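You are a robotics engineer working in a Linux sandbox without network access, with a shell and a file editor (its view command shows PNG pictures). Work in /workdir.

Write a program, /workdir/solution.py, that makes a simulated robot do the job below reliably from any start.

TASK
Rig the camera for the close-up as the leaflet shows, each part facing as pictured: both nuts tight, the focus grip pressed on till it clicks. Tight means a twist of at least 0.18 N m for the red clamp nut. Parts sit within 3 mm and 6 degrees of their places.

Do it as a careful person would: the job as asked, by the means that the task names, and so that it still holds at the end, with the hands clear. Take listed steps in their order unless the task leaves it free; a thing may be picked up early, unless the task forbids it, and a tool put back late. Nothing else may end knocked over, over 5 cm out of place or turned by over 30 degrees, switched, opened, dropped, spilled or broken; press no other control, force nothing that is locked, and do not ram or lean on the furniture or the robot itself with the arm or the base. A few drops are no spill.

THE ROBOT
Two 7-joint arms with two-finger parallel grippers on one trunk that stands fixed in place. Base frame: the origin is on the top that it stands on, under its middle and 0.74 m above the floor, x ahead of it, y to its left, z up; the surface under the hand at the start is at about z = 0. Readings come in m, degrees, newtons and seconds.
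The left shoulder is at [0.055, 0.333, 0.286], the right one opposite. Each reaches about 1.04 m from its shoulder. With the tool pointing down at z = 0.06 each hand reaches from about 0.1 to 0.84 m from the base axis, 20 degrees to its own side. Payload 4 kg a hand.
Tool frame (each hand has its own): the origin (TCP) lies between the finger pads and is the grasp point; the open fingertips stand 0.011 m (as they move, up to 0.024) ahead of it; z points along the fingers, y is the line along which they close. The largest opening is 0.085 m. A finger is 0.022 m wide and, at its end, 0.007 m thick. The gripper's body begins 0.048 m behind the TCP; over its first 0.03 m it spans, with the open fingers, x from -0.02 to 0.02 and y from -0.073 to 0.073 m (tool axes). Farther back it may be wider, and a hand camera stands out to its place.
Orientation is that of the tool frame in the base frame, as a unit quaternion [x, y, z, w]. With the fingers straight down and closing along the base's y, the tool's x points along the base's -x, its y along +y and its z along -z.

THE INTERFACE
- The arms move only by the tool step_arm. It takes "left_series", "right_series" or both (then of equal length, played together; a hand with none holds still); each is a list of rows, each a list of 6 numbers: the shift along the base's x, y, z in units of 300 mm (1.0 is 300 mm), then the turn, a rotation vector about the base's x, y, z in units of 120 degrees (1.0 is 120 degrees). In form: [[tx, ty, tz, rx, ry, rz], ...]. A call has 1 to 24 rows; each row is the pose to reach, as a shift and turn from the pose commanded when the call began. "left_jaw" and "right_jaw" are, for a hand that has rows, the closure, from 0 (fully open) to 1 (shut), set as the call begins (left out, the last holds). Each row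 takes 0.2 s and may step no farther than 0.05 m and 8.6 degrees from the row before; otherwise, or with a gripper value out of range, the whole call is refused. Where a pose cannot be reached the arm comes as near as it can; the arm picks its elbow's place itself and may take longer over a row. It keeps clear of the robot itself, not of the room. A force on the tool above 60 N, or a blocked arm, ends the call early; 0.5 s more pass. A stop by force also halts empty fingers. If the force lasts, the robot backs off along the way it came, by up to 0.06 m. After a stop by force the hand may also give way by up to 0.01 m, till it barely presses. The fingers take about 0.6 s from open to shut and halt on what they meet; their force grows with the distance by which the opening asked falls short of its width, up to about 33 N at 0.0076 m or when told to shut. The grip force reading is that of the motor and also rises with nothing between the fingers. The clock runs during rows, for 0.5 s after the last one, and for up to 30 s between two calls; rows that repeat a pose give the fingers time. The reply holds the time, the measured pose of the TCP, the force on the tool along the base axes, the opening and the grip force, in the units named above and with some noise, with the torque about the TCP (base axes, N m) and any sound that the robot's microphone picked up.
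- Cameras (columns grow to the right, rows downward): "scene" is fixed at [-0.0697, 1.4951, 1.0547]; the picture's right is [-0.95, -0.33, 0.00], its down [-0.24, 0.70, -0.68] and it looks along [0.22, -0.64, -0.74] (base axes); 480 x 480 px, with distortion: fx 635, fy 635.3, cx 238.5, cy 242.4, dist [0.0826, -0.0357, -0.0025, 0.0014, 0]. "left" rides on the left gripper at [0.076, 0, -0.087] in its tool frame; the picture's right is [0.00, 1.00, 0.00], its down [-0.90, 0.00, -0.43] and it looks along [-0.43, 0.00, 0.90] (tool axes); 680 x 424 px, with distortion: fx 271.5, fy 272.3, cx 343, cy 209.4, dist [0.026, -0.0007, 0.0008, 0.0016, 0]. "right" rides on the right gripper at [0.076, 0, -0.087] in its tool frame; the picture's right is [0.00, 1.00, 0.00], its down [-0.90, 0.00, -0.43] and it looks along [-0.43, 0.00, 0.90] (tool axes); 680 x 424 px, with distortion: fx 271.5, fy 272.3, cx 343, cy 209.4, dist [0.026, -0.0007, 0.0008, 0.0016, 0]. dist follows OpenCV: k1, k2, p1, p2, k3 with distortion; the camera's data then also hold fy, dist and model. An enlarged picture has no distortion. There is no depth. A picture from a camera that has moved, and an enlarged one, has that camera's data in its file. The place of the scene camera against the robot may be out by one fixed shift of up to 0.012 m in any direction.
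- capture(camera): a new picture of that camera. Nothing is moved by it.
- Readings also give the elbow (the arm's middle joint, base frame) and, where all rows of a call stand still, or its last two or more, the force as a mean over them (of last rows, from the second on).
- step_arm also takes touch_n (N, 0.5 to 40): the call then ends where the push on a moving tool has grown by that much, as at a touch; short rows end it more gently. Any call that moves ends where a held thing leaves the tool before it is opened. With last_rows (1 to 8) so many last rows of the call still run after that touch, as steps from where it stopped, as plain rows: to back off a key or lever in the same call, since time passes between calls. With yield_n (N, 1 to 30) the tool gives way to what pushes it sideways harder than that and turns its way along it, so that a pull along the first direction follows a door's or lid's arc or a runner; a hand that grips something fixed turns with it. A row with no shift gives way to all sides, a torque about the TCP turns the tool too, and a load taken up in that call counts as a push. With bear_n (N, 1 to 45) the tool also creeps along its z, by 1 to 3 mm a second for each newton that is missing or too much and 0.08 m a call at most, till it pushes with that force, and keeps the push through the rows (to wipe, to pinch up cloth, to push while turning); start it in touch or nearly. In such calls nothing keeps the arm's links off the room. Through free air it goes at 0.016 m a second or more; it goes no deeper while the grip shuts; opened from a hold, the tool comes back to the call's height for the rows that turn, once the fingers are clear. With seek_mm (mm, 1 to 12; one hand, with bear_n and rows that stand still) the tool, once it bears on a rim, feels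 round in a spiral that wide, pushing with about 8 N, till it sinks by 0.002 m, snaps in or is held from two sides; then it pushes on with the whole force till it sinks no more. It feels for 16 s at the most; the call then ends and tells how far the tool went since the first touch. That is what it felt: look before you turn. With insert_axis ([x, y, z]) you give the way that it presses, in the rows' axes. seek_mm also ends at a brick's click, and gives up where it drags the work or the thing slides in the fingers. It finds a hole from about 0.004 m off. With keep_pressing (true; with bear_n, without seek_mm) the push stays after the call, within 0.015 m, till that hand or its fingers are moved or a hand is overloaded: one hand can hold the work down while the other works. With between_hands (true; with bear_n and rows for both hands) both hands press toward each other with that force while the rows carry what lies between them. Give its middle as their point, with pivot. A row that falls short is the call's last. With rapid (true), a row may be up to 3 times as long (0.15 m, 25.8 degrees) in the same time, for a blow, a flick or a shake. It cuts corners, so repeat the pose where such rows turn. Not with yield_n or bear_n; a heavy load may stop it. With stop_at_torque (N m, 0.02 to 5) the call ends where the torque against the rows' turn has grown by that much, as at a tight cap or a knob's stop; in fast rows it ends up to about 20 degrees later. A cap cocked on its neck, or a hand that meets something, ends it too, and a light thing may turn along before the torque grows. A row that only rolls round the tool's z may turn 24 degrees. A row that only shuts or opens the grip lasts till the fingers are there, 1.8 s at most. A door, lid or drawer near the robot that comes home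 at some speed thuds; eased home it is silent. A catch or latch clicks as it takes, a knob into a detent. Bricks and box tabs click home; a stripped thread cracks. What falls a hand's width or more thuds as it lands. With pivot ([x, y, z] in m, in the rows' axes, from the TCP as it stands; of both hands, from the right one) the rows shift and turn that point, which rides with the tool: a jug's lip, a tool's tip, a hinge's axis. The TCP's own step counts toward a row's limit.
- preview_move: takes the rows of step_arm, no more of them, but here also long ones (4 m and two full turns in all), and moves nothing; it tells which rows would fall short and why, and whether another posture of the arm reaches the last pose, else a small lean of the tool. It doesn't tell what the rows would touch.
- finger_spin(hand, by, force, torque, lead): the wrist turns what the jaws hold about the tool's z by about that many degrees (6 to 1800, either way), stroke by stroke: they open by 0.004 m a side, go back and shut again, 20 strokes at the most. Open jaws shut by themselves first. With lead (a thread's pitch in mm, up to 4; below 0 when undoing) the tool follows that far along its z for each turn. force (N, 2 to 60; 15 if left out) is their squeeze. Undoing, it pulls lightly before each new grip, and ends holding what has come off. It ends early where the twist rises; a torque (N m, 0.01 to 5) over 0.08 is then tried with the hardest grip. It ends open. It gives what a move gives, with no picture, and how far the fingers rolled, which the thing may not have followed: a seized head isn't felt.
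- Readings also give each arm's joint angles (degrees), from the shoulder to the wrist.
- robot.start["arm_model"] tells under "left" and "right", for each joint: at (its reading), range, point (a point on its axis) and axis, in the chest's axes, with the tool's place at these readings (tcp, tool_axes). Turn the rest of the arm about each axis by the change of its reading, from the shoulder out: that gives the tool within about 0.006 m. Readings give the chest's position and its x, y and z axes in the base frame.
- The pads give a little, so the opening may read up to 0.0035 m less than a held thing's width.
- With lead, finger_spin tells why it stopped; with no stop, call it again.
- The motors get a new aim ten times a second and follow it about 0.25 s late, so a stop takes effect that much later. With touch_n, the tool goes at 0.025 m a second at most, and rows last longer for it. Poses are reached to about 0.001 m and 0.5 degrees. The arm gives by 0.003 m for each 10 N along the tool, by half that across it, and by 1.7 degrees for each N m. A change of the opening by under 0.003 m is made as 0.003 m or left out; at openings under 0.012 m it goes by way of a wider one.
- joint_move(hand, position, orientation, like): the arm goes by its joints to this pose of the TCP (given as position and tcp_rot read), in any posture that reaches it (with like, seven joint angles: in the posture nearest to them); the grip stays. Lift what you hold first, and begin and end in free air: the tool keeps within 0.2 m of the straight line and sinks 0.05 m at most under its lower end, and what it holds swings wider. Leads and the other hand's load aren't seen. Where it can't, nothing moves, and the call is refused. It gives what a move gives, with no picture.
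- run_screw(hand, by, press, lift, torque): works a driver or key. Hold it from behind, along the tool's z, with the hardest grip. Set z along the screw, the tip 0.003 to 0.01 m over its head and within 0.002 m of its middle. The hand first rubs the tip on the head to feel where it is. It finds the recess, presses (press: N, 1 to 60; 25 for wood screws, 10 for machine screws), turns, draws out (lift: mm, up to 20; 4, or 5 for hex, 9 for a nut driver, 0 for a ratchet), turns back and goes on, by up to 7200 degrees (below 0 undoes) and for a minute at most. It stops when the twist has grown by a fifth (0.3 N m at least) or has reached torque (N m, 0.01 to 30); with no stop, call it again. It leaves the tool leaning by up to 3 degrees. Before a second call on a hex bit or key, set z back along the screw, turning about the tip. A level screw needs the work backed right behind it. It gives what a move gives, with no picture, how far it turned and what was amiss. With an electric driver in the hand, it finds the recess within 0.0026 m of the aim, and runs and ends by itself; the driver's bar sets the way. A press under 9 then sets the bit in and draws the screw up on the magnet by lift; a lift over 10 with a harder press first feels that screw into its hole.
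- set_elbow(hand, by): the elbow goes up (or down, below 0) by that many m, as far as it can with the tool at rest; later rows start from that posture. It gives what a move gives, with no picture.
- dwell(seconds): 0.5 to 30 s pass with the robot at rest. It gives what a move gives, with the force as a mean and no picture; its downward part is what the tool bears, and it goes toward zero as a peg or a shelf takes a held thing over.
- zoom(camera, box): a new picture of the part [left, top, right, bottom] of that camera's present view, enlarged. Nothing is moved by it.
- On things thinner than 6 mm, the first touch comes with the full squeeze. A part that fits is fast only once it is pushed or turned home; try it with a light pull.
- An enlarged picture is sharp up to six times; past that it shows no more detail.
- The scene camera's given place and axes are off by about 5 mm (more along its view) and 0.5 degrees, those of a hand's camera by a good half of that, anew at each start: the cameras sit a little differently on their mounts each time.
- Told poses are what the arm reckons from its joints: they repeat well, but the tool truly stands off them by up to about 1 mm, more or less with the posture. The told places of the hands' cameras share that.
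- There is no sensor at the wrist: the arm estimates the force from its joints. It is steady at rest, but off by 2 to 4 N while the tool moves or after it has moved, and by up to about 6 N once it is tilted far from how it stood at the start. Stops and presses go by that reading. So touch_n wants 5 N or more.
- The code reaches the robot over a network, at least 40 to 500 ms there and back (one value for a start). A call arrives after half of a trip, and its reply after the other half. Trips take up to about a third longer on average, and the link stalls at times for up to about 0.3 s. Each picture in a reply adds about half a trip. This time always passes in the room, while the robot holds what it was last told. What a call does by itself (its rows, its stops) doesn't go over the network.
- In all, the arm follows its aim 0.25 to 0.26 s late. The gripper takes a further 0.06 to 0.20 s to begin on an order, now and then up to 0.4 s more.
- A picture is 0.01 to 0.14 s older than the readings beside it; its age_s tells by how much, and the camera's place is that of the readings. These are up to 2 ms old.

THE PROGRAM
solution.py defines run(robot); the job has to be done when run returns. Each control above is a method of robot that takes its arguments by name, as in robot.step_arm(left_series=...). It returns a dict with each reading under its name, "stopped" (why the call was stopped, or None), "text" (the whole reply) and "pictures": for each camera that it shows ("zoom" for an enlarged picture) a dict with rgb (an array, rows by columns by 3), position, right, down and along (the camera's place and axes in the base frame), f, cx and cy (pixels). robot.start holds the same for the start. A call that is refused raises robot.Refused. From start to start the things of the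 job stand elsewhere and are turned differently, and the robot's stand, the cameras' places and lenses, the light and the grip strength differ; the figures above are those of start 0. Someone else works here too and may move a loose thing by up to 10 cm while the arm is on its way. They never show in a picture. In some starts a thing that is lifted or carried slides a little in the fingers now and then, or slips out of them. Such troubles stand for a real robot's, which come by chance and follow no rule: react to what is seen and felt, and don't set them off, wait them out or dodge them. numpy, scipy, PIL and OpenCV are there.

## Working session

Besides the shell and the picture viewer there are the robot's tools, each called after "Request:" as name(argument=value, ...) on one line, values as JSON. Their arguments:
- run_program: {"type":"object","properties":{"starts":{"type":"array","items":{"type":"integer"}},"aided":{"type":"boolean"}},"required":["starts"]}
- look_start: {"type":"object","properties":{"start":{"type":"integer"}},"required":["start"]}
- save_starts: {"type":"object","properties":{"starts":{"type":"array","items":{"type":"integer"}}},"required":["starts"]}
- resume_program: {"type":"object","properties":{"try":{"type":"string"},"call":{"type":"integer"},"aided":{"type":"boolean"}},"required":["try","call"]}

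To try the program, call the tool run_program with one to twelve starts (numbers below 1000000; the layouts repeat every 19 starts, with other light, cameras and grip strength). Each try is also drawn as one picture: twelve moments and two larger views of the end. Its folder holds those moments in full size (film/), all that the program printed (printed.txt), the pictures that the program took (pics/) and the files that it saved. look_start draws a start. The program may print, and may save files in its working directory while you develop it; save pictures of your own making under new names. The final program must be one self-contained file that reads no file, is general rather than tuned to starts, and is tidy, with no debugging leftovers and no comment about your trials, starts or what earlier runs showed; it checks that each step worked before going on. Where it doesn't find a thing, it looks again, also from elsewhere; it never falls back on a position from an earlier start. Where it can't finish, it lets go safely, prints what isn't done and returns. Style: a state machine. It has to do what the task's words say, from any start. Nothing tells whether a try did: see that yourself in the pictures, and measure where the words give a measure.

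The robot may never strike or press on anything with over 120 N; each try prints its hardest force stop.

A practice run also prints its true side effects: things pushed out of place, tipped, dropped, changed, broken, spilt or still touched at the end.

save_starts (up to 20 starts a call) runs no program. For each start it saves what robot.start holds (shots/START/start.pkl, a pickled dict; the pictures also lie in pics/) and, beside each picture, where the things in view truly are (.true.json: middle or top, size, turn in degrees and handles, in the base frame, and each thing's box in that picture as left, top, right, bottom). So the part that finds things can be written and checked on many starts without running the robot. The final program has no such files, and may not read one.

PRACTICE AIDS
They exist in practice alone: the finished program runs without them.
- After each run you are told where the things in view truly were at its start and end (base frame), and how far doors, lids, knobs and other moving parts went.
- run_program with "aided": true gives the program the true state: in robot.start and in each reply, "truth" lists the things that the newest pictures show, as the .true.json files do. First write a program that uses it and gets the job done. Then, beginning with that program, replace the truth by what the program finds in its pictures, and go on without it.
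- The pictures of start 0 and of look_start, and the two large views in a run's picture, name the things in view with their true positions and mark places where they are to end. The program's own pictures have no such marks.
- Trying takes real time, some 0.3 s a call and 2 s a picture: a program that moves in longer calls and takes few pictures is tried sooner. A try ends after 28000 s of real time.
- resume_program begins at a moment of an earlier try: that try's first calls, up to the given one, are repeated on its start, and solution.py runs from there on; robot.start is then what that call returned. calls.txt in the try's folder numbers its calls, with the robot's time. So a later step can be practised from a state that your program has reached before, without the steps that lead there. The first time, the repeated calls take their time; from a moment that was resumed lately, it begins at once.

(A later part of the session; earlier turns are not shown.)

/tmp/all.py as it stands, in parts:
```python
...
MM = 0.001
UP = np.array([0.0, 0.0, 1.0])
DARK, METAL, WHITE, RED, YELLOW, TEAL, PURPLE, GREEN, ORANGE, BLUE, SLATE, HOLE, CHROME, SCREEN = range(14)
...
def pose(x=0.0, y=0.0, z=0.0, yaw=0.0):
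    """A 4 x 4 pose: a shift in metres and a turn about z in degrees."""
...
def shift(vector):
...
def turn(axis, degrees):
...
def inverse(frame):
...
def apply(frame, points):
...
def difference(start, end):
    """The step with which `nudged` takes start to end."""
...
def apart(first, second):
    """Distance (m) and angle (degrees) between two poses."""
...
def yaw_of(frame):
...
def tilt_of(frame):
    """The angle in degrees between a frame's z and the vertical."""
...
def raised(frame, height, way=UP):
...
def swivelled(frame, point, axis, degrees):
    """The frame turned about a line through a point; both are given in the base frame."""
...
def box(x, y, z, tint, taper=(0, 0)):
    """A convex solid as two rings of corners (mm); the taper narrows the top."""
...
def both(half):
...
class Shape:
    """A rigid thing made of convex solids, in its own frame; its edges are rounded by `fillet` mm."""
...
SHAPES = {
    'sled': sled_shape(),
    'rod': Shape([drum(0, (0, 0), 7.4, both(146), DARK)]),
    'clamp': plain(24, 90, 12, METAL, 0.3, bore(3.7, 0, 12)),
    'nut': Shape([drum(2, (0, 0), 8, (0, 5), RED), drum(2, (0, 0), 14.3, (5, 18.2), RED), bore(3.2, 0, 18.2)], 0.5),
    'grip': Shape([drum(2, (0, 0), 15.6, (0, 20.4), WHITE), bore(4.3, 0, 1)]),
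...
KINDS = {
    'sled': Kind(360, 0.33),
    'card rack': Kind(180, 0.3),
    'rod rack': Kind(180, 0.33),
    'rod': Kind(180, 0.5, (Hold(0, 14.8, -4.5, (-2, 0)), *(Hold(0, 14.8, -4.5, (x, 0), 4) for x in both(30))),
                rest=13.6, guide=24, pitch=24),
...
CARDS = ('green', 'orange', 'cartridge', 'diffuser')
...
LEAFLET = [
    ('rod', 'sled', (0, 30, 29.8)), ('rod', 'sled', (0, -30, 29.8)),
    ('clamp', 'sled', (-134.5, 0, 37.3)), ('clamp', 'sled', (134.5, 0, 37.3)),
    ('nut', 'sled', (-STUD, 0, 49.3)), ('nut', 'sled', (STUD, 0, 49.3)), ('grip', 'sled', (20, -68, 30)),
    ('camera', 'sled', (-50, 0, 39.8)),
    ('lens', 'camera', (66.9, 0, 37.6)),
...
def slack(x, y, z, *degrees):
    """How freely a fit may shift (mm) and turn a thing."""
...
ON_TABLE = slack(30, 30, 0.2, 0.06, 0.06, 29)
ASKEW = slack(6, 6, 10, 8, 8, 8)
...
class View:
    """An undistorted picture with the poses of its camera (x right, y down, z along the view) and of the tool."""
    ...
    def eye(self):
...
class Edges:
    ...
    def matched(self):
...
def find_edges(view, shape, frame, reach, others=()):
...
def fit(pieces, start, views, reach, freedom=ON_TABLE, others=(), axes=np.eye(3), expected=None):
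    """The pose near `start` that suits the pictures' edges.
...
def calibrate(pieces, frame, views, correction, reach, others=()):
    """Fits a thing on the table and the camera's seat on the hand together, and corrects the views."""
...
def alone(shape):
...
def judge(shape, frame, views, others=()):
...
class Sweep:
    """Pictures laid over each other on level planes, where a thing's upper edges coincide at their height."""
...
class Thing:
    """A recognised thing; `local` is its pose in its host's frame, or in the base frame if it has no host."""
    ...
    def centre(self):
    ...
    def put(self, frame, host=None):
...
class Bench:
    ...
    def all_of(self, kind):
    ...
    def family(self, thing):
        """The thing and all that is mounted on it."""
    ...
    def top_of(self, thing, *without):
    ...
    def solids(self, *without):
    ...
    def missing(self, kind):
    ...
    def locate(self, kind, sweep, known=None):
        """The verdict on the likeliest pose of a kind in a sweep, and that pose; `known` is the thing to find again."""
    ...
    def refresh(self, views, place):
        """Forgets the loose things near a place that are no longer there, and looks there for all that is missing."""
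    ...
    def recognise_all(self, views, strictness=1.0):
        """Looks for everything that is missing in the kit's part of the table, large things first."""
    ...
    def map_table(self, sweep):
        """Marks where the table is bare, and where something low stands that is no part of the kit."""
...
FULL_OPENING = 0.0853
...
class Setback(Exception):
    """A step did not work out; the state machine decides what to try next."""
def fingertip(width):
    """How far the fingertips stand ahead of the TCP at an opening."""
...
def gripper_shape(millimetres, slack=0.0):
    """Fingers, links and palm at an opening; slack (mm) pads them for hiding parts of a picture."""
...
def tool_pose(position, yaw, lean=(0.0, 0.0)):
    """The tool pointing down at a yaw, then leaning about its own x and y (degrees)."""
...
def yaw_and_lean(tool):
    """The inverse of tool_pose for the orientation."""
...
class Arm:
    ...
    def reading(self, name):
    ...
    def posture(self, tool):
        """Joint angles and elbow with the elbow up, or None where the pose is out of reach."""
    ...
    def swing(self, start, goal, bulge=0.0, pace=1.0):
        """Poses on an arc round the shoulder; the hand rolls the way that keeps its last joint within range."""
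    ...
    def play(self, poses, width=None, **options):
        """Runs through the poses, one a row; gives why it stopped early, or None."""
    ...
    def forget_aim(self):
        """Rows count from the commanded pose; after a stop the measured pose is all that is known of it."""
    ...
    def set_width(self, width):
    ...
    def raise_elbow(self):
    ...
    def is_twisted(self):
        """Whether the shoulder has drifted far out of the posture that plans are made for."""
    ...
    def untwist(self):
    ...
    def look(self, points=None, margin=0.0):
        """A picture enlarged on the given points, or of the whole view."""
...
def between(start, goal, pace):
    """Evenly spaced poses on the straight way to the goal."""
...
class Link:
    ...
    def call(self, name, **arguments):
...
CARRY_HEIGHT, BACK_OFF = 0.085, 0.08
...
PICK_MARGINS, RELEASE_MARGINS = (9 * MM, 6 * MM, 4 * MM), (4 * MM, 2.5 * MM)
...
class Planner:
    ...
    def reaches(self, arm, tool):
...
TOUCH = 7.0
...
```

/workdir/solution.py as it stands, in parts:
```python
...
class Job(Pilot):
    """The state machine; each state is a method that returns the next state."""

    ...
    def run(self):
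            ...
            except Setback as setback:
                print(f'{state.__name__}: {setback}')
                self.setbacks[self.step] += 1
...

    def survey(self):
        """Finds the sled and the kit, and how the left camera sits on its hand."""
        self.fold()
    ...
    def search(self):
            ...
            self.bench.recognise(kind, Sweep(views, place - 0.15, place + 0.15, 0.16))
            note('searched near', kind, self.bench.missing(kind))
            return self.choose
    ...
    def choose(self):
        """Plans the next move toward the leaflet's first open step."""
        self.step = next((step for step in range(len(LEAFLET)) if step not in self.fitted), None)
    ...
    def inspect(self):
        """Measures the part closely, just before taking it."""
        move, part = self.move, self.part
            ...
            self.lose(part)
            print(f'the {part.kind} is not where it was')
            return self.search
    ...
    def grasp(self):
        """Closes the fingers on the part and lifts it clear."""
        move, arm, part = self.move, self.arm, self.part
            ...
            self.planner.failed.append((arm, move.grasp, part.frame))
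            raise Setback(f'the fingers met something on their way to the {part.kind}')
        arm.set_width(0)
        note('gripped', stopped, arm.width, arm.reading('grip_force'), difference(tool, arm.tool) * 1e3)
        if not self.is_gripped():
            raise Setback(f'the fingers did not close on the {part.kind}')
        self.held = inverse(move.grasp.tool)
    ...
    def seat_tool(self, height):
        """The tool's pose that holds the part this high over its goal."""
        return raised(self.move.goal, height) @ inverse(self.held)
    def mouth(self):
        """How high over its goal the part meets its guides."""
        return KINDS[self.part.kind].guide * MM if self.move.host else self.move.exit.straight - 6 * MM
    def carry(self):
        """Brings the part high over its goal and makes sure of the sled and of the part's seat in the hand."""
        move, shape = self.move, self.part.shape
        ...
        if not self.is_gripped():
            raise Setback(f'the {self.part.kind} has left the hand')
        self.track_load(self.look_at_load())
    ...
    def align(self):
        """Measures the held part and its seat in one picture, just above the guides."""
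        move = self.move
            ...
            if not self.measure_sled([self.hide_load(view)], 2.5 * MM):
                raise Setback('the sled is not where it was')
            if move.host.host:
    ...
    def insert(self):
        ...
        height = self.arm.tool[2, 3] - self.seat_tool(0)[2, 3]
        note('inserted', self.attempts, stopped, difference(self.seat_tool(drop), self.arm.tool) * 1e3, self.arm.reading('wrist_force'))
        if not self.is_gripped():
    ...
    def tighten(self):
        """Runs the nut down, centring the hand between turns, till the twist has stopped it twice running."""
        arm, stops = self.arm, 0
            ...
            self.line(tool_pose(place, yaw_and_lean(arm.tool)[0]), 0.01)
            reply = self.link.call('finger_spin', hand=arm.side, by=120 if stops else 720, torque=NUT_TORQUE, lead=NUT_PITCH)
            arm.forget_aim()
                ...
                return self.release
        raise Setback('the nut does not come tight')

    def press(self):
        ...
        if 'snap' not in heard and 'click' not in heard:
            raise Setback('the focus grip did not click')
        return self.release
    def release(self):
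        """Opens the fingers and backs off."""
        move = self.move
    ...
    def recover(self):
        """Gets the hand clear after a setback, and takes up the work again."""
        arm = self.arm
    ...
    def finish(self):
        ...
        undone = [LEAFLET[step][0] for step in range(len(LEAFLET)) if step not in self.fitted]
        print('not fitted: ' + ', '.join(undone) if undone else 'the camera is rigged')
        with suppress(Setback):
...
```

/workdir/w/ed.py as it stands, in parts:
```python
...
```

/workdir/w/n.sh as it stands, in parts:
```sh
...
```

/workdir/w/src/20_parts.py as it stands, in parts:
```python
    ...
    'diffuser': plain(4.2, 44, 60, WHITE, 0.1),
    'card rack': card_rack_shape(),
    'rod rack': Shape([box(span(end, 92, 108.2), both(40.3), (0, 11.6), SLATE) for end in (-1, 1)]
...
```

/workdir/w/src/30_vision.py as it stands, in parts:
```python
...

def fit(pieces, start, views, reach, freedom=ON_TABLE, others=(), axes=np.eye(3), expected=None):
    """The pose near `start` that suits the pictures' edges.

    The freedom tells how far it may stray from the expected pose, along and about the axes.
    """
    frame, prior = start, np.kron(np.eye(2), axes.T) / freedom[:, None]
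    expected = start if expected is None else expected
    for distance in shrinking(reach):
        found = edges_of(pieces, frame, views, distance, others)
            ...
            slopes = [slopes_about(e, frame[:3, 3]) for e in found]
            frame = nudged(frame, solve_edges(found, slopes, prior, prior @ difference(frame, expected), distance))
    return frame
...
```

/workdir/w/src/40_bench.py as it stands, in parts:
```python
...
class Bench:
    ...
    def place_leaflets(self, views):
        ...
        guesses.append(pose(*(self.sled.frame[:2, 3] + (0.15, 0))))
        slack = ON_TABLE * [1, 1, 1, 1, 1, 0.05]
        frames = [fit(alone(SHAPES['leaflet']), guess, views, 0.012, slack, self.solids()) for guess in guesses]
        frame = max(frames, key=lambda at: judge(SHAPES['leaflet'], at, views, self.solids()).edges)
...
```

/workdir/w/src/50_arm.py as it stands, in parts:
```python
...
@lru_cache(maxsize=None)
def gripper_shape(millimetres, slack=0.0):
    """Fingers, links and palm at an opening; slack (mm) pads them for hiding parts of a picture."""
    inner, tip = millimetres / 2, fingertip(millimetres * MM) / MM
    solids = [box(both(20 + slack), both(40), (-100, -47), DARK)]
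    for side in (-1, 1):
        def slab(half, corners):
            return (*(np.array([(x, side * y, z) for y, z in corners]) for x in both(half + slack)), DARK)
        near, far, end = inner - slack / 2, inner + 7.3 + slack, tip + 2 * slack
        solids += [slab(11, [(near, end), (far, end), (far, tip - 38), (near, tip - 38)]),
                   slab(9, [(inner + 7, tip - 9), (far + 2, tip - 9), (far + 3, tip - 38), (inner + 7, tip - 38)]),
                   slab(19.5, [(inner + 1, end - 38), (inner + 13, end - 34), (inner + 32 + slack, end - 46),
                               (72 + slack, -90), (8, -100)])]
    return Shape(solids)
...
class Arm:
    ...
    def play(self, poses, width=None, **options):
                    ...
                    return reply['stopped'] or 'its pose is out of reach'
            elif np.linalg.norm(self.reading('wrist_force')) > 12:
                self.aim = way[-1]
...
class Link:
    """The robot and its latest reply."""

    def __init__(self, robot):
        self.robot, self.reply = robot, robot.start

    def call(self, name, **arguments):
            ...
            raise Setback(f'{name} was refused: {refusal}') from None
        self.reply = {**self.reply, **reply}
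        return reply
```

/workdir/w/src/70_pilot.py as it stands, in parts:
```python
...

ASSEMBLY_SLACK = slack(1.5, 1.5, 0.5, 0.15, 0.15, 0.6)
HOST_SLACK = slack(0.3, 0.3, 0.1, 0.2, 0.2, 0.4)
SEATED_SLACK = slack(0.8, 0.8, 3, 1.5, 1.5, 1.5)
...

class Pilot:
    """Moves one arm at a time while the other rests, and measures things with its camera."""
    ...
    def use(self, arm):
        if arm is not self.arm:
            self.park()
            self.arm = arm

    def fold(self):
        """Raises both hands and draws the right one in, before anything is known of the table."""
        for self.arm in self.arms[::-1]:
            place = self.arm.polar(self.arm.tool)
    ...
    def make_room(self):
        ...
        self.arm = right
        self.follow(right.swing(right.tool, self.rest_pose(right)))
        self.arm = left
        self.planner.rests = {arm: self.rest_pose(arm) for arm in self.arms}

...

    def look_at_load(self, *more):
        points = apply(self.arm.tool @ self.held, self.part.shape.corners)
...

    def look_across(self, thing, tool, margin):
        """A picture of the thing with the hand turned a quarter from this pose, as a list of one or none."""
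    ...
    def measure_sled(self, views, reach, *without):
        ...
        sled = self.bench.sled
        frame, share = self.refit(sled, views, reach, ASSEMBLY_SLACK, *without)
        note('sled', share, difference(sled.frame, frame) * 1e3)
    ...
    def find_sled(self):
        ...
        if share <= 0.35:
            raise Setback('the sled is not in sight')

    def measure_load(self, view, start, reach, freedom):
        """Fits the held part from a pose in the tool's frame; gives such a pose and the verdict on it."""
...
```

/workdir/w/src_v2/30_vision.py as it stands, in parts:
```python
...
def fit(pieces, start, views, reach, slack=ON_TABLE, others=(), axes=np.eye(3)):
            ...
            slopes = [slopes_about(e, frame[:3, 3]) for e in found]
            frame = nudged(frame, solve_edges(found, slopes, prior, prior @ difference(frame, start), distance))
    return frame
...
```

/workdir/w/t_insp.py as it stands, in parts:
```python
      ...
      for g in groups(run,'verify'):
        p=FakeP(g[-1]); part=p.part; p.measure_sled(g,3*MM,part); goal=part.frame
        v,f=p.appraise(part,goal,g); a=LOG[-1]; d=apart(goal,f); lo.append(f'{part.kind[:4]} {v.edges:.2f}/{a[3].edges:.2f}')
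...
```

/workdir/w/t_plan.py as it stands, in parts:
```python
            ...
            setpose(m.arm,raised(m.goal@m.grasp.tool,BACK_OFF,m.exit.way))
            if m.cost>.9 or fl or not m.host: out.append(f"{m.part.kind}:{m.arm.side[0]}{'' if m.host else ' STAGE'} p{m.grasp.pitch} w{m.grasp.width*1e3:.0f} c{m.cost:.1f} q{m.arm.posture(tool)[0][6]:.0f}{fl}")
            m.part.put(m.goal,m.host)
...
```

```bash
cd /workdir; cat > /tmp/e1.py <<'EOF'
exec(open('/workdir/w/ed.py').read())
cut(T,"\nASSEMBLY_SLACK = ","class Pilot:",'''# How freely a fit may move a thing that is expected to be so.
ASSEMBLED = slack(1.5, 1.5, 0.5, 0.15, 0.15, 0.6)
MEASURED = slack(0.3, 0.3, 0.1, 0.2, 0.2, 0.4)
SEATED = slack(0.8, 0.8, 3, 1.5, 1.5, 1.5)
TIPPING = slack(0.3, 0.3, 2, 3, 3, 0.4)
GRIPPED = slack(2, 0.5, 0.4, 0.3, 0.7, 0.5)
CARRIED = slack(0.3, 0.3, 0.8, 0.3, 1.2, 0.4)

# How a part may slide between the pads: down and aside (mm), round (degrees), the fit's freedom, and the doubt of it.
SLIDES = ([(down, 0, 0, slack(0.3, 0.3, 2, 0.3, 1, 0.4), 1.07) for down in (2.5, 5, 7.5, 10, 13, -3)]
          + [(0, aside, 0, slack(3, 0.3, 1, 0.3, 1, 0.4), 1.14) for aside in (-6, -3, 3, 6)]
          + [(down, 0, angle, slack(0.3, 0.3, 2, 0.3, 5, 0.4), 1.14) for down in (0, 4) for angle in (-12, -7, -3, 3, 7, 12)])


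''')
sub(T,'''            self.park()
            self.arm = arm
''','''            self.park()
            self.arm = arm
        if arm.is_twisted():
            self.park()
            arm.untwist()
''')
sub(T,'''        self.follow(right.swing(right.tool, self.rest_pose(right)))
''','''        self.follow(right.swing(right.tool, self.rest_pose(right)))
        right.raise_elbow()
''')
cut(T,"    def look_at_load(self","    def look_across(",'''    def near_pads(self):
        """The held part's corners, as far as they lie near the pads."""
        tool = self.arm.tool
        return np.clip(apply(tool @ self.held, self.part.shape.corners), *(tool[:3, 3] + side for side in both(0.09)))

    def hide_load(self, view):
        """The view with the held part counted among what blocks it."""
        if self.held is None:
            return view
        blockers = view.blockers + [(self.part.shape, view.tool @ self.held)]
        return View(view.rgb, view.frame, view.f, *view.centre, blockers, view.tool)

''')
sub(T,"self.refit(sled, views, reach, ASSEMBLY_SLACK, *without)","self.refit(sled, views, reach, ASSEMBLED, *without)")
cut(T,"    def measure_load(",None,'''    def fit_load(self, view, held, reach, freedom):
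        """Fits the held part, which turns about the pads; its pose is given and returned in the tool's frame."""
        pads = pose(z=fingertip(self.arm.width) - 8 * MM)
        pieces = [(self.part.shape, inverse(pads) @ held)]
        frame = fit(pieces, view.tool @ pads, [view], reach, freedom, self.obstacles(self.part), view.tool[:3, :3])
        return inverse(view.tool) @ frame @ inverse(pads) @ held

    def judge_load(self, view, held):
        return judge(self.part.shape, view.tool @ held, [view], self.obstacles(self.part))

    def rate_load(self, view, held):
        """How well a picture bears out a pose in the hand, with weight on the edges that a slide would move."""
        edges = find_edges(view, self.part.shape, view.tool @ held, MM, self.obstacles(self.part))
        if edges is None:
            return 0.0
        telling, verdict = np.abs(edges.normals @ view.tool[:3, 1]) < 0.7, self.judge_load(view, held)
        return (verdict.edges + edges.matched[telling].sum() / (telling.sum() + 1)) * (0.3 + 0.7 * verdict.colours)

    def track_load(self, view):
        """The held part's pose in the tool's frame, where it may have slid; of a rod no end is in view."""
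        best = self.fit_load(view, self.held, 1.5 * MM, CARRIED)
        rating, pads = self.rate_load(view, best), UP * (fingertip(self.arm.width) - 8 * MM)
        for down, aside, angle, freedom, doubt in SLIDES if self.part.kind != 'rod' else ():
            slide = shift((-view.tool[2, :3] * [down, 0, down] + [aside, 0, 0]) * MM)
            held = self.fit_load(view, swivelled(slide @ self.held, pads, (0, 1, 0), angle), 2.5 * MM, freedom)
            rival = self.rate_load(view, held) / doubt
            if rival > rating:
                best, rating = held, rival
        note('load', self.judge_load(view, best), rating, (best[:3, 3] - self.held[:3, 3]) * 1e3, np.degrees(difference(self.held, best)[3:]))
        return best

    def is_tipped(self, bar, view):
        """Whether the bar has been pushed askew on its seat."""
        before, level = bar.frame, self.refit(bar, [view], 1.5 * MM, MEASURED)[1]
        fits = []
        for angle in (0, -4, 4, -8, 8):
            bar.put(before @ turn((1, 0, 0), angle), bar.host)
            fits.append(self.refit(bar, [view], 2.5 * MM, TIPPING))
        bar.put(before, bar.host)
        frame, share = max(fits, key=lambda pair: pair[1])
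        note('bar', level, share, apart(before, frame))
        return apart(before, frame)[1] > 2.2 and share > level + 0.1

    def appraise(self, part, goal, views):
        """The verdict on a part that was left at its goal, and its pose: on its seat, or perched on the guides."""
        shape, others, guide = part.shape, self.obstacles(part), KINDS[part.kind].guide * MM
        starts = [raised(goal, guide * share) for share in (0.25, 0.5, 1)]
        for axis, sign in product((0, 1), (-1, 1)):
            angle = min(math.degrees(guide / 1.5 / (shape.high - shape.low)[1 - axis]), 12)
            starts.append(raised(goal, min(guide / 3, 8 * MM)) @ turn(np.eye(3)[axis], sign * angle))
        frames = [fit(alone(shape), goal, views, 3 * MM, SEATED, others)]
        frames += [fit(alone(shape), start, views, 5 * MM, ASKEW, others) for start in starts]
        seated, *rivals = [(judge(shape, frame, views, others), frame) for frame in frames]
        rival = max(rivals, key=lambda match: match[0].score)
        note('appraise', seated[0], (inverse(goal) @ seated[1])[:3, 3] * 1e3, rival[0], (inverse(goal) @ rival[1])[:3, 3] * 1e3, apart(goal, rival[1])[1])
        return rival if rival[0].edges > seated[0].edges + 0.1 and rival[0].score > seated[0].score else seated
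''')
sub(V,'''def fit(pieces, start, views, reach, freedom=ON_TABLE, others=(), axes=np.eye(3), expected=None):
    """The pose near `start` that suits the pictures' edges.

    The freedom tells how far it may stray from the expected pose, along and about the axes.
    """
    frame, prior = start, np.kron(np.eye(2), axes.T) / freedom[:, None]
    expected = start if expected is None else expected
''','''def fit(pieces, start, views, reach, freedom=ON_TABLE, others=(), axes=np.eye(3)):
    """The pose that suits the pictures' edges; the freedom tells how far it may stray along and about the axes."""
    frame, prior = start, np.kron(np.eye(2), axes.T) / freedom[:, None]
''')
sub(V,"prior @ difference(frame, expected), distance))","prior @ difference(frame, start), distance))")
sub(A,'''    """The robot and its latest reply."""

    def __init__(self, robot):
        self.robot, self.reply = robot, robot.start
''','''    """The robot, its latest reply and the sounds that it has heard."""

    def __init__(self, robot):
        self.robot, self.reply, self.heard = robot, robot.start, ''
''')
sub(A,'''        self.reply = {**self.reply, **reply}
''','''        self.reply = {**self.reply, **reply}
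        self.heard += reply['text'].partition('heard:')[2].partition('\\n')[0]
''')
sub(B,'''        slack = ON_TABLE * [1, 1, 1, 1, 1, 0.05]
        frames = [fit(alone(SHAPES['leaflet']), guess, views, 0.012, slack, self.solids()) for guess in guesses]''','''        freedom = ON_TABLE * [1, 1, 1, 1, 1, 0.05]
        frames = [fit(alone(SHAPES['leaflet']), guess, views, 0.012, freedom, self.solids()) for guess in guesses]''')
sub(A,'''def gripper_shape(millimetres, slack=0.0):
    """Fingers, links and palm at an opening; slack (mm) pads them for hiding parts of a picture."""''','''def gripper_shape(millimetres, extra=0.0):
    """Fingers, links and palm at an opening; extra (mm) widens them for hiding parts of a picture."""''')
for a,b in [("both(20 + slack)","both(20 + extra)"),("both(half + slack)","both(half + extra)"),("inner - slack / 2, inner + 7.3 + slack, tip + 2 * slack","inner - extra / 2, inner + 7.3 + extra, tip + 2 * extra"),("inner + 32 + slack","inner + 32 + extra"),("(72 + slack","(72 + extra")]: sub(A,a,b)
EOF
python3 /tmp/e1.py
cat > w/src/80_job.py <<'EOF'


# ---------------------------------------------------------------- the job

HOSTS = {host for _, host, _ in LEAFLET}
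FASTENED = ('nut', 'grip')
SURROUNDS = Shape([box(both(45), both(45), (-15, 20), DARK)]).corners
FEELERS = ((0, 0), (0, 0), (1.1, 0), (-1.1, 0), (0, 0.9), (0, -0.9), (2.4, 0), (-2.4, 0), (4, 0), (-4, 0))
NUT_TORQUE, NUT_PITCH, PRESS_FORCE = 0.3, 1.0, 36.0
PATIENCE, MOST_ROUNDS, MOST_REVIEWS = 10, 24, 4


class Job(Pilot):
    """The state machine; each state is a method that returns the next state."""

    def __init__(self, robot):
        super().__init__(robot)
        self.fitted, self.origins = {}, {}
        self.step, self.move, self.lost_at = None, None, None
        self.setbacks, self.rounds, self.fastenings = Counter(), Counter(), Counter()
        self.attempts, self.searches, self.reviews, self.review_due = 0, 0, 0, False

    def run(self):
        state = self.survey
        while state:
            try:
                state = state()
            except Setback as setback:
                print(f'{state.__name__}: {setback}')
                self.setbacks[self.step] += 1
                state = self.recover if self.setbacks[self.step] < PATIENCE else self.finish

    # Finding things

    def survey(self):
        """Finds the sled and the kit, and how the left camera sits on its hand."""
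        self.fold()
        views = self.tour(FIRST_STOPS, 40 * self.setbacks[None])
        shape = SHAPES['sled']
        guess = Sweep(views, (0.2, -0.1), (0.5, 0.8), 0.17).search(shape, np.eye(4), 360, 1)[0][1]
        frame, self.arm.correction = calibrate(alone(shape), guess, views, self.arm.correction, 8 * MM)
        if judge(shape, frame, views).score < KINDS['sled'].proof:
            raise Setback('the sled is not in sight')
        self.bench.things = [Thing('sled', frame)]
        self.make_room()
        views += self.tour(MORE_STOPS)
        self.travel(tool_pose((frame[0, 3] + 0.05, frame[1, 3], SURVEY_HEIGHT), 180, (0, 30)))
        views.append(self.look())
        self.calibrate_on(self.bench.sled, views)
        self.bench.map_table(self.bench.recognise_all(views))
        return self.search if any(self.bench.missing(kind) for kind, _, _ in LEAFLET) else self.choose

    def search(self):
        """Looks over the whole table for what is missing, from other sides than before."""
        self.searches += 1
        views = self.tour(FIRST_STOPS + MORE_STOPS, 70 * (-1) ** self.searches)
        for rack in self.bench.all_of('card rack') if any(self.bench.missing(kind) for kind in CARDS) else ():
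            views += self.circle(rack.centre, 0.16, (-110, 0, 110), apply(rack.frame, rack.shape.corners * 1.5))
        self.bench.recognise_all(views, 0.8)
        note('searched', [kind for kind in KINDS if self.bench.missing(kind)])
        if self.step is not None and not self.candidates():
            kind = LEAFLET[self.step][0]
            self.bench.fallen.add(kind)
            self.bench.recognise_all(views, 0.8)
            if not self.candidates():
                raise Setback(f'the {kind} is not in sight')
        return self.choose

    def lose(self, place, fallen):
        """Forgets where the part is, so that it will be looked for round this place."""
        self.bench.things.remove(self.part)
        self.held, self.lost_at = None, place * [1, 1, 0]
        if fallen:
            self.bench.fallen.add(self.part.kind)
            self.review_due = True

    def look_round(self):
        """Looks for a part round the place where it was lost."""
        place, self.lost_at = self.lost_at, None
        self.bench.refresh(self.circle(place, 0.2, (-110, 0, 110)), place)
        note('looked round', [kind for kind in KINDS if self.bench.missing(kind)], [(t.kind, t.centre * 1e3, tilt_of(t.frame)) for t in self.bench.all_of(self.part.kind)])
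        return self.choose

    # Choosing and taking a part

    def candidates(self):
        """The parts that could serve for the present step; one that already lies on the rig comes first."""
        parts = [part for part in self.bench.all_of(LEAFLET[self.step][0]) if part not in self.fitted.values()]
        return [part for part in parts if part.host] or parts

    def choose(self):
        """Plans the next move toward the leaflet's first open step."""
        if self.lost_at is not None:
            return self.look_round
        if self.review_due and self.reviews < MOST_REVIEWS:
            return self.review
        self.step = next((step for step in range(len(LEAFLET)) if step not in self.fitted), None)
        self.rounds[self.step] += 1
        if self.step is None or self.rounds[self.step] > MOST_ROUNDS:
            return self.finish
        parts = self.candidates()
        if not parts:
            return self.search
        self.part = parts[0]
        if self.part.host and self.is_home(self.part.frame):
            return self.examine
        moves = [move for move in (self.planner.plan(part, *self.seat()) for part in parts) if move]
        if not moves and self.setbacks[self.step]:
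            moves = [move for move in (self.planner.clearing(part, *self.seat()) for part in parts) if move]
        if not moves:
            self.planner.failed.clear()
            if self.part.host:
                self.part.put(self.goal(), self.part.host)
            else:
                self.lose(self.part.centre, False)
            raise Setback(f'no hand can take the {self.part.kind}')
        self.move = min(moves, key=lambda move: move.cost)
        self.part = self.move.part
        self.use(self.move.arm)
        if not self.arm.calibrated:
            self.calibrate_on(self.bench.sled if self.move.host else self.part)
        return self.inspect

    def seat(self):
        """What the present step's part goes on, and its pose in that thing's frame."""
        _, host, place = LEAFLET[self.step]
        return self.bench.all_of(host)[0], shift(np.array(place) * MM)

    def goal(self):
        host, seat = self.seat()
        return host.frame @ seat

    def inspect(self):
        """Measures the part closely, just before taking it."""
        move, part = self.move, self.part
        hover = raised(part.frame @ move.grasp.tool, BACK_OFF, move.entry.way)
        spins = not KINDS[part.kind].period and abs(part.frame[2, 2]) > 0.99
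        views = [] if spins else self.look_across(part, hover, 0.02)
        self.travel(hover, move.entry.opening)
        views.append(self.look_at(part, 0.02))
        verdict, frame = self.bench.locate(part.kind, Sweep(views, part.centre - 0.04, part.centre + 0.04, 0.16), part)
        latest = judge(part.shape, frame, views[-1:], self.obstacles(part))
        note('inspect', verdict, latest, apart(frame, part.frame), frame[:3, 3] * 1e3)
        if verdict.score < 0.36 or verdict.colours < 0.3 or latest.score < 0.3:
            self.bench.rejected.append((part.kind, part.frame))
            self.lose(part.centre, part.host is not None)
            raise Setback(f'the {part.kind} is not where it was')
        if spins and frame[2, 2] * part.frame[2, 2] > 0.99:
            frame = swivelled(frame, frame[:3, 3], UP, yaw_of(part.frame) - yaw_of(frame))
        distance, angle = apart(frame, part.frame)
        part.put(frame, part.host)
        move.entry = self.planner.entry(self.arm, part, frame, move.grasp)
        return self.grasp if move.entry and distance < 0.015 and angle < 20 else self.choose

    def grasp(self):
        """Closes the fingers on the part and lifts it clear."""
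        move, arm, part = self.move, self.arm, self.part
        tool = part.frame @ move.grasp.tool
        self.line(raised(tool, BACK_OFF - 0.01, move.entry.way), width=move.entry.opening)
        stopped = arm.play(between(arm.aim, tool, 0.005), touch_n=TOUCH)
        if stopped and apart(arm.tool, tool)[0] > 2 * MM:
            self.planner.failed.append((arm, move.grasp, part.frame))
            raise Setback(f'the fingers met something on their way to the {part.kind}')
        arm.set_width(0)
        note('gripped', stopped, arm.width, arm.reading('grip_force'), difference(tool, arm.tool) * 1e3)
        if not self.is_gripped():
            raise Setback(f'the fingers did not close on the {part.kind}')
        view = self.look(self.near_pads(part.frame))
        held = self.fit_load(view, inverse(move.grasp.tool), 3 * MM, GRIPPED)
        note('in hand', self.judge_load(view, held), (held - inverse(move.grasp.tool))[:3, 3] * 1e3, np.degrees(difference(inverse(move.grasp.tool), held)[3:]))
        if self.judge_load(view, held).edges < 0.5 and self.setbacks[self.step] < 3:
            raise Setback(f'the {part.kind} does not sit in the hand as it should')
        self.held = held
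        if not part.host:
            self.origins[part] = part.frame
        top = raised(arm.aim, move.entry.straight)
        self.follow(between(arm.aim, top, 0.008) + between(top, raised(top, BACK_OFF / 2, move.entry.way), 0.02))
        return self.carry

    def is_gripped(self):
        width = self.move.grasp.width
        return max(width - 4.5 * MM, 1.5 * MM) < self.arm.width < width + 2.5 * MM

    # Putting it in its place

    def seat_tool(self, height):
        """The tool's pose that holds the part this high over its goal."""
        return raised(self.move.goal, height) @ inverse(self.held)

    def mouth(self):
        """How high over its goal the part meets its guides."""
        return KINDS[self.part.kind].guide * MM if self.move.host else self.move.exit.straight - 6 * MM

    def watch_load(self, *more):
        """A picture of the held part and of further points, and the part's pose in the hand by that picture."""
        if not self.is_gripped():
            raise Setback(f'the {self.part.kind} has left the hand')
        view = self.look(np.vstack([self.near_pads(self.arm.tool @ self.held), *more]))
        return view, self.track_load(view)

    def carry(self):
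        """Brings the part high over its goal and makes sure of the sled and of the part's seat in the hand."""
        move, low = self.move, self.mouth() + 0.02
        over = self.bench.top_of(self.bench.sled, self.part) + 0.015 - move.goal[2, 3] - self.part.shape.low[2]
        high = move.host and over > low and self.planner.reaches(self.arm, self.seat_tool(over))
        self.travel(self.seat_tool(over if high else low))
        self.held = self.watch_load()[1]
        if move.host and not self.measure_sled([self.hide_load(self.look(apply(move.goal, SURROUNDS * 1.8)))], 5 * MM):
            self.find_sled()
            fittings = self.planner.fittings(self.part, *self.seat(), (self.arm, move.grasp))
            self.move = fittings[0] if fittings else self.way_back()
            self.travel(self.seat_tool(self.mouth() + 0.02))
        self.line(self.seat_tool(self.mouth() + 0.02), 0.02)
        self.attempts = 0
        return self.align

    def way_back(self):
        """The move that returns the held part to where it was taken from, if the hand can; else the present move."""
        move, origin = self.move, self.origins[self.part]
        straight = 0.022 if self.part.kind in CARDS else 0.012
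        access = self.planner.access(self.arm, self.part.shape, origin, move.grasp, self.obstacles(), PICK_MARGINS, straight)
        return replace(move, host=None, seat=origin, exit=access) if access else move

    def align(self):
        """Measures the held part and its seat in one picture, just above the guides."""
        move = self.move
        self.line(self.seat_tool(self.mouth() + 0.006), 0.005, touch_n=TOUCH)
        view, self.held = self.watch_load(apply(raised(move.goal, self.mouth() / 2), SURROUNDS))
        if move.host:
            view = self.hide_load(view)
            if not self.measure_sled([view], 2.5 * MM):
                raise Setback('the sled is not where it was')
            if move.host.host:
                frame, share = self.refit(move.host, [view], 1.5 * MM, MEASURED)
                note('host', share, difference(move.host.frame, frame) * 1e3)
                move.host.put(frame, move.host.host)
        return self.insert

    def insert(self):
        """Lowers the part into its guides; each new attempt feels for them a little farther aside."""
        arm, mouth = self.arm, self.mouth()
        drop = KINDS[self.part.kind].drop * MM if self.move.host else 0.0
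        aside = self.seat_tool(0)[:3, :2] @ FEELERS[self.attempts] * [MM, MM, 0]
        above, entered, seated = (shift(aside) @ self.seat_tool(height)
                                  for height in (mouth + 0.004, max(mouth - 0.005, drop), drop))
        self.line(above, 0.01)
        stopped = arm.play(between(above, entered, 0.0015) + between(entered, seated, 0.003), touch_n=TOUCH)
        short = arm.tool[2, 3] - seated[2, 3]
        note('inserted', self.attempts, stopped, difference(seated, arm.tool) * 1e3, arm.reading('wrist_force'))
        if not self.is_gripped():
            raise Setback(f'the {self.part.kind} has left the hand')
        if not self.move.host:
            return self.release if short < 0.007 else self.retry
        if short > max(mouth - 0.005 - drop, 0.002):
            return self.retry
        if short > 0.004:
            stopped = arm.play(between(arm.aim, seated, 0.002), touch_n=2 * TOUCH)
            note('pushed', stopped, difference(seated, arm.tool) * 1e3)
        return self.settle

    def settle(self):
        """Makes sure, before letting go, that the part went in and that neither it nor the bar gave way instead."""
        move, corners = self.move, self.part.shape.corners
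        on_bar = move.host.kind == 'bar'
        view, held = self.watch_load(*([apply(move.host.frame, move.host.shape.corners)] if on_bar else []))
        rise = (apply(view.tool @ held, corners) - apply(move.goal, corners))[:, 2].max()
        note('settle', rise * 1e3 - KINDS[self.part.kind].drop)
        if rise > (KINDS[self.part.kind].drop + 5.5) * MM and self.setbacks[self.step] < 2:
            return self.retry
        return self.retry if on_bar and self.is_tipped(move.host, self.hide_load(view)) else self.release

    def retry(self):
        """Lifts the part off the rim that it has met."""
        self.attempts += 1
        self.lift(self.mouth() + 0.006)
        if self.attempts == len(FEELERS):
            raise Setback(f'the {self.part.kind} does not go in')
        return self.align

    def lift(self, height):
        aim = self.arm.aim
        self.line(raised(aim, max(self.seat_tool(height)[2, 3] - aim[2, 3], 0.005)), 0.006)

    def release(self):
        """Opens the fingers and backs off."""
        move = self.move
        self.arm.set_width(move.exit.opening)
        self.held = None
        self.part.put(self.goal() if move.host else move.goal, move.host)
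        self.line(raised(self.arm.aim, BACK_OFF, move.exit.way), 0.015)
        return self.verify if move.host else self.choose

    # Fastening

    def tighten(self):
        """Runs the nut down, centring the hand between turns, till the twist has stopped it twice running."""
        self.use(self.move.arm)
        arm, stops, opening = self.arm, 0, 0.042
        tool = raised(self.move.goal @ self.move.grasp.tool, -2.5 * MM)
        self.travel(raised(tool, 0.045), opening)
        self.line(tool, 0.005, touch_n=TOUCH)
        for _ in range(9):
            reply = self.link.call('finger_spin', hand=arm.side, by=120 if stops else 720, torque=NUT_TORQUE, lead=NUT_PITCH)
            arm.forget_aim()
            note('spin', (arm.tool - tool)[:3, 3] * 1e3, reply['text'])
            stops = stops + 1 if 'twist' in (reply['stopped'] or '') else 0
            arm.set_width(opening)
            if stops == 2:
                self.fastenings[self.step] += 1
                self.line(raised(arm.aim, BACK_OFF), 0.015)
                return self.verify
            self.line(tool_pose(tool[:3, 3], yaw_and_lean(arm.tool)[0]), 0.01)
        raise Setback('the nut does not come tight')

    def press(self):
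        """Presses the focus grip on with the shut fingertips till it is heard to snap in."""
        self.use(self.move.arm)
        top = raised(self.goal(), self.part.shape.high[2] + fingertip(0))
        tool = tool_pose(top[:3, 3], yaw_and_lean(self.move.goal @ self.move.grasp.tool)[0])
        self.travel(raised(tool, 0.04), 0.0)
        self.line(raised(tool, 0.012), 0.01, touch_n=TOUCH)
        force = PRESS_FORCE + 4 * bool(self.setbacks[self.step])
        stopped = self.arm.play(between(self.arm.aim, raised(tool, -0.016), 0.0015), touch_n=force)
        note('pressed', stopped, difference(tool, self.arm.tool) * 1e3, self.arm.reading('wrist_force'), self.link.heard)
        self.line(raised(tool, BACK_OFF - 0.02), 0.012, FULL_OPENING / 2)
        if 'snap' not in self.link.heard and 'click' not in self.link.heard:
            raise Setback('the focus grip did not click')
        self.fastenings[self.step] += 1
        return self.verify

    # Checking

    def is_home(self, frame):
        """Whether the part would be on its seat at this pose; one that is yet to be fastened may stand higher."""
        offset = inverse(self.goal()) @ frame
        if self.part.kind in FASTENED and not self.fastenings[self.step]:
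            offset[2, 3] = max(offset[2, 3] - 0.007, min(offset[2, 3], 0))
        angle = apart(offset, np.eye(4))[1] if KINDS[self.part.kind].period else tilt_of(offset)
        return np.linalg.norm(offset[:3, 3]) < 3 * MM and angle < 5

    def measure_fitted(self, views):
        self.measure_sled(views, 3 * MM, self.part)
        return self.appraise(self.part, self.goal(), views)

    def verify(self):
        """Looks whether the part sits on its seat."""
        part = self.part
        views = [self.look_at(part, 0.04)]
        if part.kind in HOSTS or part.kind == 'rod':
            views += self.look_across(part, self.arm.tool, 0.04)
        verdict, frame = self.measure_fitted(views)
        return self.accept(frame) if self.is_home(frame) and verdict.edges > 0.6 and verdict.colours > 0.3 else self.examine

    def examine(self):
        """Looks all round a part that may not be on its seat; if it is not, it will be taken again."""
        part = self.part
        self.use(self.arms[0] if self.arms[0].posture(tool_pose(raised(self.goal(), 0.15)[:3, 3], 180)) else self.arm)
        distance = self.bench.top_of(part) - part.centre[2] + 0.08
        views = self.circle(part.centre, distance, (-110, 0, 110), apply(part.frame, part.shape.corners * 1.3))
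        verdict, frame = self.measure_fitted(views)
        fastenings = self.fastenings[self.step]
        if verdict.edges < 0.42 or verdict.colours < 0.25:
            self.fastenings[self.step] = 0
            self.lose(part.centre, True)
            raise Setback(f'the {part.kind} is not on its seat')
        if self.is_home(frame) or fastenings > 1:
            return self.accept(frame)
        if fastenings:
            return self.fasten()
        part.put(frame, part.host)
        raise Setback(f'the {part.kind} sits askew')

    def fasten(self):
        return self.tighten if self.part.kind == 'nut' else self.press

    def accept(self, frame):
        """Counts the step as done once its part is fast; gives the next state."""
        part = self.part
        if part.kind in FASTENED and not self.fastenings[self.step]:
            return self.fasten()
        part.put(frame if part.kind in HOSTS else self.goal(), part.host)
        self.fitted[self.step] = part
        self.review_due |= len(self.fitted) == len(LEAFLET)
        return self.choose

    def review(self):
        """Looks over the rig after a fall and at the end, and opens the step of a part that has left its seat."""
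        self.reviews, self.review_due = self.reviews + 1, False
        sled = self.bench.sled
        self.use(self.arms[0])
        views = self.circle(sled.centre, self.bench.top_of(sled) + 0.08, (-100, 0, 100))
        if not self.measure_sled(views, 4 * MM):
            self.find_sled()
        for step, part in reversed(self.fitted.items()):
            if part.kind not in FASTENED + ('rod', 'clamp') and len(self.bench.family(part)) == 1:
                self.step, self.part = step, part
                verdict, frame = self.appraise(part, self.goal(), views)
                if verdict.extent > 0.6 and (verdict.edges < 0.45 or not self.is_home(frame)):
                    del self.fitted[step]
                    self.review_due = True
                    return self.examine
        return self.choose

    # Setbacks and the end

    def recover(self):
        """Gets the hand clear after a setback, and takes up the work again."""
        arm = self.arm
        arm.forget_aim()
        if not self.bench.stands:
            return self.survey
        if self.held is not None and self.is_gripped():
            self.lift(self.mouth() + 0.02)
            if self.move.host and self.setbacks[self.step] % 2 == 0:
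                self.planner.failed.append((arm, self.move.grasp, self.origins[self.part]))
                self.move = self.way_back()
            return self.carry
        if self.held is not None:
            self.lose(arm.tool[:3, 3], True)
        self.back_off()
        return self.choose

    def back_off(self):
        """Opens the fingers a little and draws the hand back from whatever it is near."""
        arm = self.arm
        if not self.planner.is_free(arm, arm.tool, arm.width, self.obstacles(), 0.014):
            arm.set_width(min(arm.width + 0.012, FULL_OPENING))
            self.line(raised(arm.aim, 0.06, -arm.tool[:3, 2]), 0.015)

    def set_down(self):
        """Leaves the held part where it was taken from or, failing that, on what lies under it."""
        arm = self.arm
        with suppress(Setback):
            self.travel(raised(self.origins[self.part], 0.03) @ inverse(self.held))
        arm.play(between(arm.aim, raised(arm.aim, -arm.aim[2, 3]), 0.004), touch_n=TOUCH)
        self.part.put(arm.tool @ self.held)
        self.held = None

    def finish(self):
        """Leaves the hands empty and clear, and tells what is not done."""
        undone = [LEAFLET[step][0] for step in range(len(LEAFLET)) if step not in self.fitted]
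        print('not fitted: ' + ', '.join(undone) if undone else 'the camera is rigged')
        with suppress(Setback):
            self.arm.forget_aim()
            if self.held is not None and self.is_gripped():
                self.set_down()
            self.held = None
            self.back_off()
            self.park()
        return None


def run(robot):
    Job(robot).run()
EOF
cat > /tmp/e2.py <<'EOF'
exec(open('/workdir/w/ed.py').read())
sub(T,'''    def near_pads(self):
        """The held part's corners, as far as they lie near the pads."""
        tool = self.arm.tool
        return np.clip(apply(tool @ self.held, self.part.shape.corners), *(tool[:3, 3] + side for side in both(0.09)))
''','''    def near_pads(self, frame):
        """The part's corners at this pose, as far as they lie near the pads."""
        return np.clip(apply(frame, self.part.shape.corners), *(self.arm.tool[:3, 3] + side for side in both(0.09)))
''')
EOF
python3 /tmp/e2.py; sed -i 's/p{m.grasp.pitch}/l{180-tilt_of(m.part.frame@m.grasp.tool):.0f}/' w/t_plan.py
sed -i "s/p.measure_sled(g,3\*MM,part); goal=part.frame/p.measure_sled(g,3*MM,part); goal=part.frame/" w/t_insp.py
(time python3 w/t_insp.py v 021_start0 021_start3 > w/o1.txt 2>&1) 2>&1 | grep real & (python3 w/t_insp.py v 021_start1 021_start2 > w/o2.txt 2>&1); wait; cat w/o1.txt w/o2.txt
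```

```text
real	0m5.598s
0 22 rod e0.55 c0.91 s0.49 rival e0.77 c0.89 s0.68 -> [-4.1 -0.8 12.3] 4.8
0 48 rod e0.52 c0.83 s0.44 rival e0.74 c0.89 s0.65 -> [ 1.8 -0.9  7.7] 7.1
0 56 clamp e0.42 c0.88 s0.35 rival e0.97 c0.83 s0.78 -> [-0.2  0.8 17.5] 10.7
0 63 clamp e0.46 c0.84 s0.37 rival e0.95 c0.81 s0.75 -> [-0.3 -1.7 18. ] 13.3
021_start0 2s 4
3 23 rod e0.70 c0.87 s0.61 rival e0.85 c0.88 s0.74 -> [ 0.5  0.4 12.6] 12.1
3 31 rod e0.57 c0.88 s0.49 rival e0.74 c0.93 s0.66 -> [ 1.5 -0.3 12. ] 5.6
3 38 clamp e0.60 c0.87 s0.50 rival e0.97 c0.76 s0.73 -> [ 0.1 -0.9 16.3] 12.5
3 62 clamp e0.53 c0.80 s0.41 rival e0.93 c0.77 s0.71 -> [ 0.1 -0.9 17. ] 12.7
021_start3 3s 4
1 64 nut e0.63 c0.70 s0.45 rival e0.70 c0.68 s0.49 -> [-0.   0.4  1.2] 0.3
021_start1 15s 19
2 50 nut e0.69 c0.76 s0.52 rival e0.79 c0.69 s0.56 -> [ 0.6 -0.2  3.6] 8.2
2 76 grip e0.87 c0.76 s0.66 rival e0.94 c0.75 s0.71 -> [-0.5 -0.5  1.5] 0.2
2 152 microphone e0.65 c0.91 s0.55 rival e0.68 c0.92 s0.58 -> [-0.2 -0.1 -0.7] 0.7
021_start2 13s 19
```

```bash
cd /workdir; w/n.sh 021_start0 0 62 | tail -14; echo; w/n.sh 021_start3 0 95 | tail -26; python3 w/show.py 021_start0 41 42 47 48
```

```text
c34 v14 calibrated left sled [-1.5 -1.4 -0.9 -0.8 6.5 7.3] [369.6 660.4 0] -90.002
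c34 v14 == t=63 step 0 rod left p0 w15 open 33/23 cost 0.0 
c38 v16 inspect [e0.87 c0.90 x1.9 s0.77] [e0.80 c0.96 x0.9 s0.70] (0.0003 0.0416) [452.7 660.4 13.4]
c41 v16 gripped None 0.0150 32.500 [-0.1 -0.1 0.1 1.5 -1.4 0.8]
c42 v17 in hand [e0.78 c0.80 x0.5 s0.56] [0 0.2 0] [0 0 -0.1]
c46 v18 load [e0.51 c0.79 x0.5 s0.36] [e0.79 c0.79 x0.5 s0.56] [-4.1 -0.3 0.2] [0 -0.9 -0.4]
c47 v19 sled 0.807 [0 -0.2 0 0.1 -0.3 1.2]
c50 v20 load [e0.67 c0.78 x0.5 s0.47] [e0.94 c0.81 x0.5 s0.69] [0 0.1 5.5] [0 1.1 0.2]
c50 v20 sled 0.827 [0 -0.4 0 0 -0.2 -3.1]
c52 v20 inserted 0 touch@12 [0.2 -0.1 8.2 7.4 0.3 -5.6] [0.7, 0.2, 1.0]
c53 v20 pushed touch@5 [0.2 0.1 8.3 -2.5 -1 2.8]
c58 v22 sled 0.653 [-0.1 0.7 0 0.6 0.6 1.4]
c58 v22 verify [e0.55 c0.91 x1.9 s0.49] [0 -0.2 -0.6] [-0.6 0 0.1]
c58 v22 !! choose: no hand can take the rod

c44 v17 gripped None 0.0149 34.100 [-0.3 0.2 0 -2.8 0 2]
c45 v18 in hand [e0.87 c0.93 x0.5 s0.69] [0 -0.1 0] [0 0 -0.1]
c49 v19 load [e0.55 c0.89 x0.5 s0.43] [e0.92 c0.86 x0.5 s0.70] [-4.1 0.3 0.5] [0 -0.8 0.3]
c50 v20 sled 0.865 [0.1 0 0 -0.4 -0.4 1.2]
c53 v21 load [e0.64 c0.85 x0.5 s0.48] [e0.92 c0.85 x0.5 s0.68] [-2.9 0.2 -1.6] [0 -6.2 0.2]
c53 v21 sled 0.823 [0.1 -0.1 -0.1 -0.2 -0.4 -0.6]
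c55 v21 inserted 0 touch@11 [-0.4 -0.1 13 -4.4 -2.1 0.7] [1.0, -0.2, 1.8]
c56 v21 pushed touch@4 [-0.2 -0.4 13 -1.6 -2 -0.7]
c61 v23 sled 0.709 [-0.2 -0.3 -0.3 -0.4 -0.1 -0.1]
c61 v23 verify [e0.70 c0.87 x2.0 s0.61] [0 0.7 -0.9] [0.3 0 0.1]
c61 v23 == t=138 step 1 rod left p0 w15 open 27/20 cost 0.8 
c65 v25 inspect [e0.93 c0.88 x1.9 s0.81] [e0.92 c0.89 x0.9 s0.76] (0.0006 0.0338) [498.7 359.6 13.1]
c68 v25 gripped None 0.0149 34.400 [-0.2 -0.1 0.3 4.2 -1.4 -0.7]
c69 v26 in hand [e0.83 c0.83 x0.5 s0.60] [0 0.3 0] [0 0 0.2]
c73 v27 load [e0.58 c0.94 x0.5 s0.46] [e0.92 c0.99 x0.5 s0.75] [-4 -0.2 0.6] [0 -0.6 -0.4]
c74 v28 sled 0.708 [0 0.4 0 0.5 -0.1 -2.2]
c77 v29 load [e0.94 c0.99 x0.5 s0.77] [e0.95 c0.97 x0.5 s0.76] [-4 0 0.4] [0 -0.7 0]
c77 v29 sled 0.705 [0 0.2 0.2 0.4 0.1 1.2]
c79 v29 inserted 0 touch@12 [-0.5 -0.8 10.4 -7.7 -0.2 0.3] [0.9, 0.7, 1.3]
c80 v29 pushed touch@4 [-0.1 -0.1 10.6 -3.5 -4.4 3.1]
c85 v31 sled 0.713 [0 -0.1 0 -0.1 -0.5 1.2]
c85 v31 verify [e0.57 c0.88 x1.9 s0.50] [0 0.4 -0.4] [1.5 0 -0.5]
c85 v31 == t=177 step 2 clamp left p0 w24 open 42/32 cost 2.1 
c89 v33 inspect [e0.98 c0.79 x2.0 s0.79] [e0.98 c0.89 x1.0 s0.82] (0.0008 0.218) [407.4 135.4 0.2]
c92 v33 gripped None 0.0239 34.200 [-0.1 0.1 -0.2 1.1 1.6 0.2]
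c93 v34 in hand [e0.98 c0.76 x1.0 s0.74] [-0.1 -0.1 0.1] [0 0 0]
```

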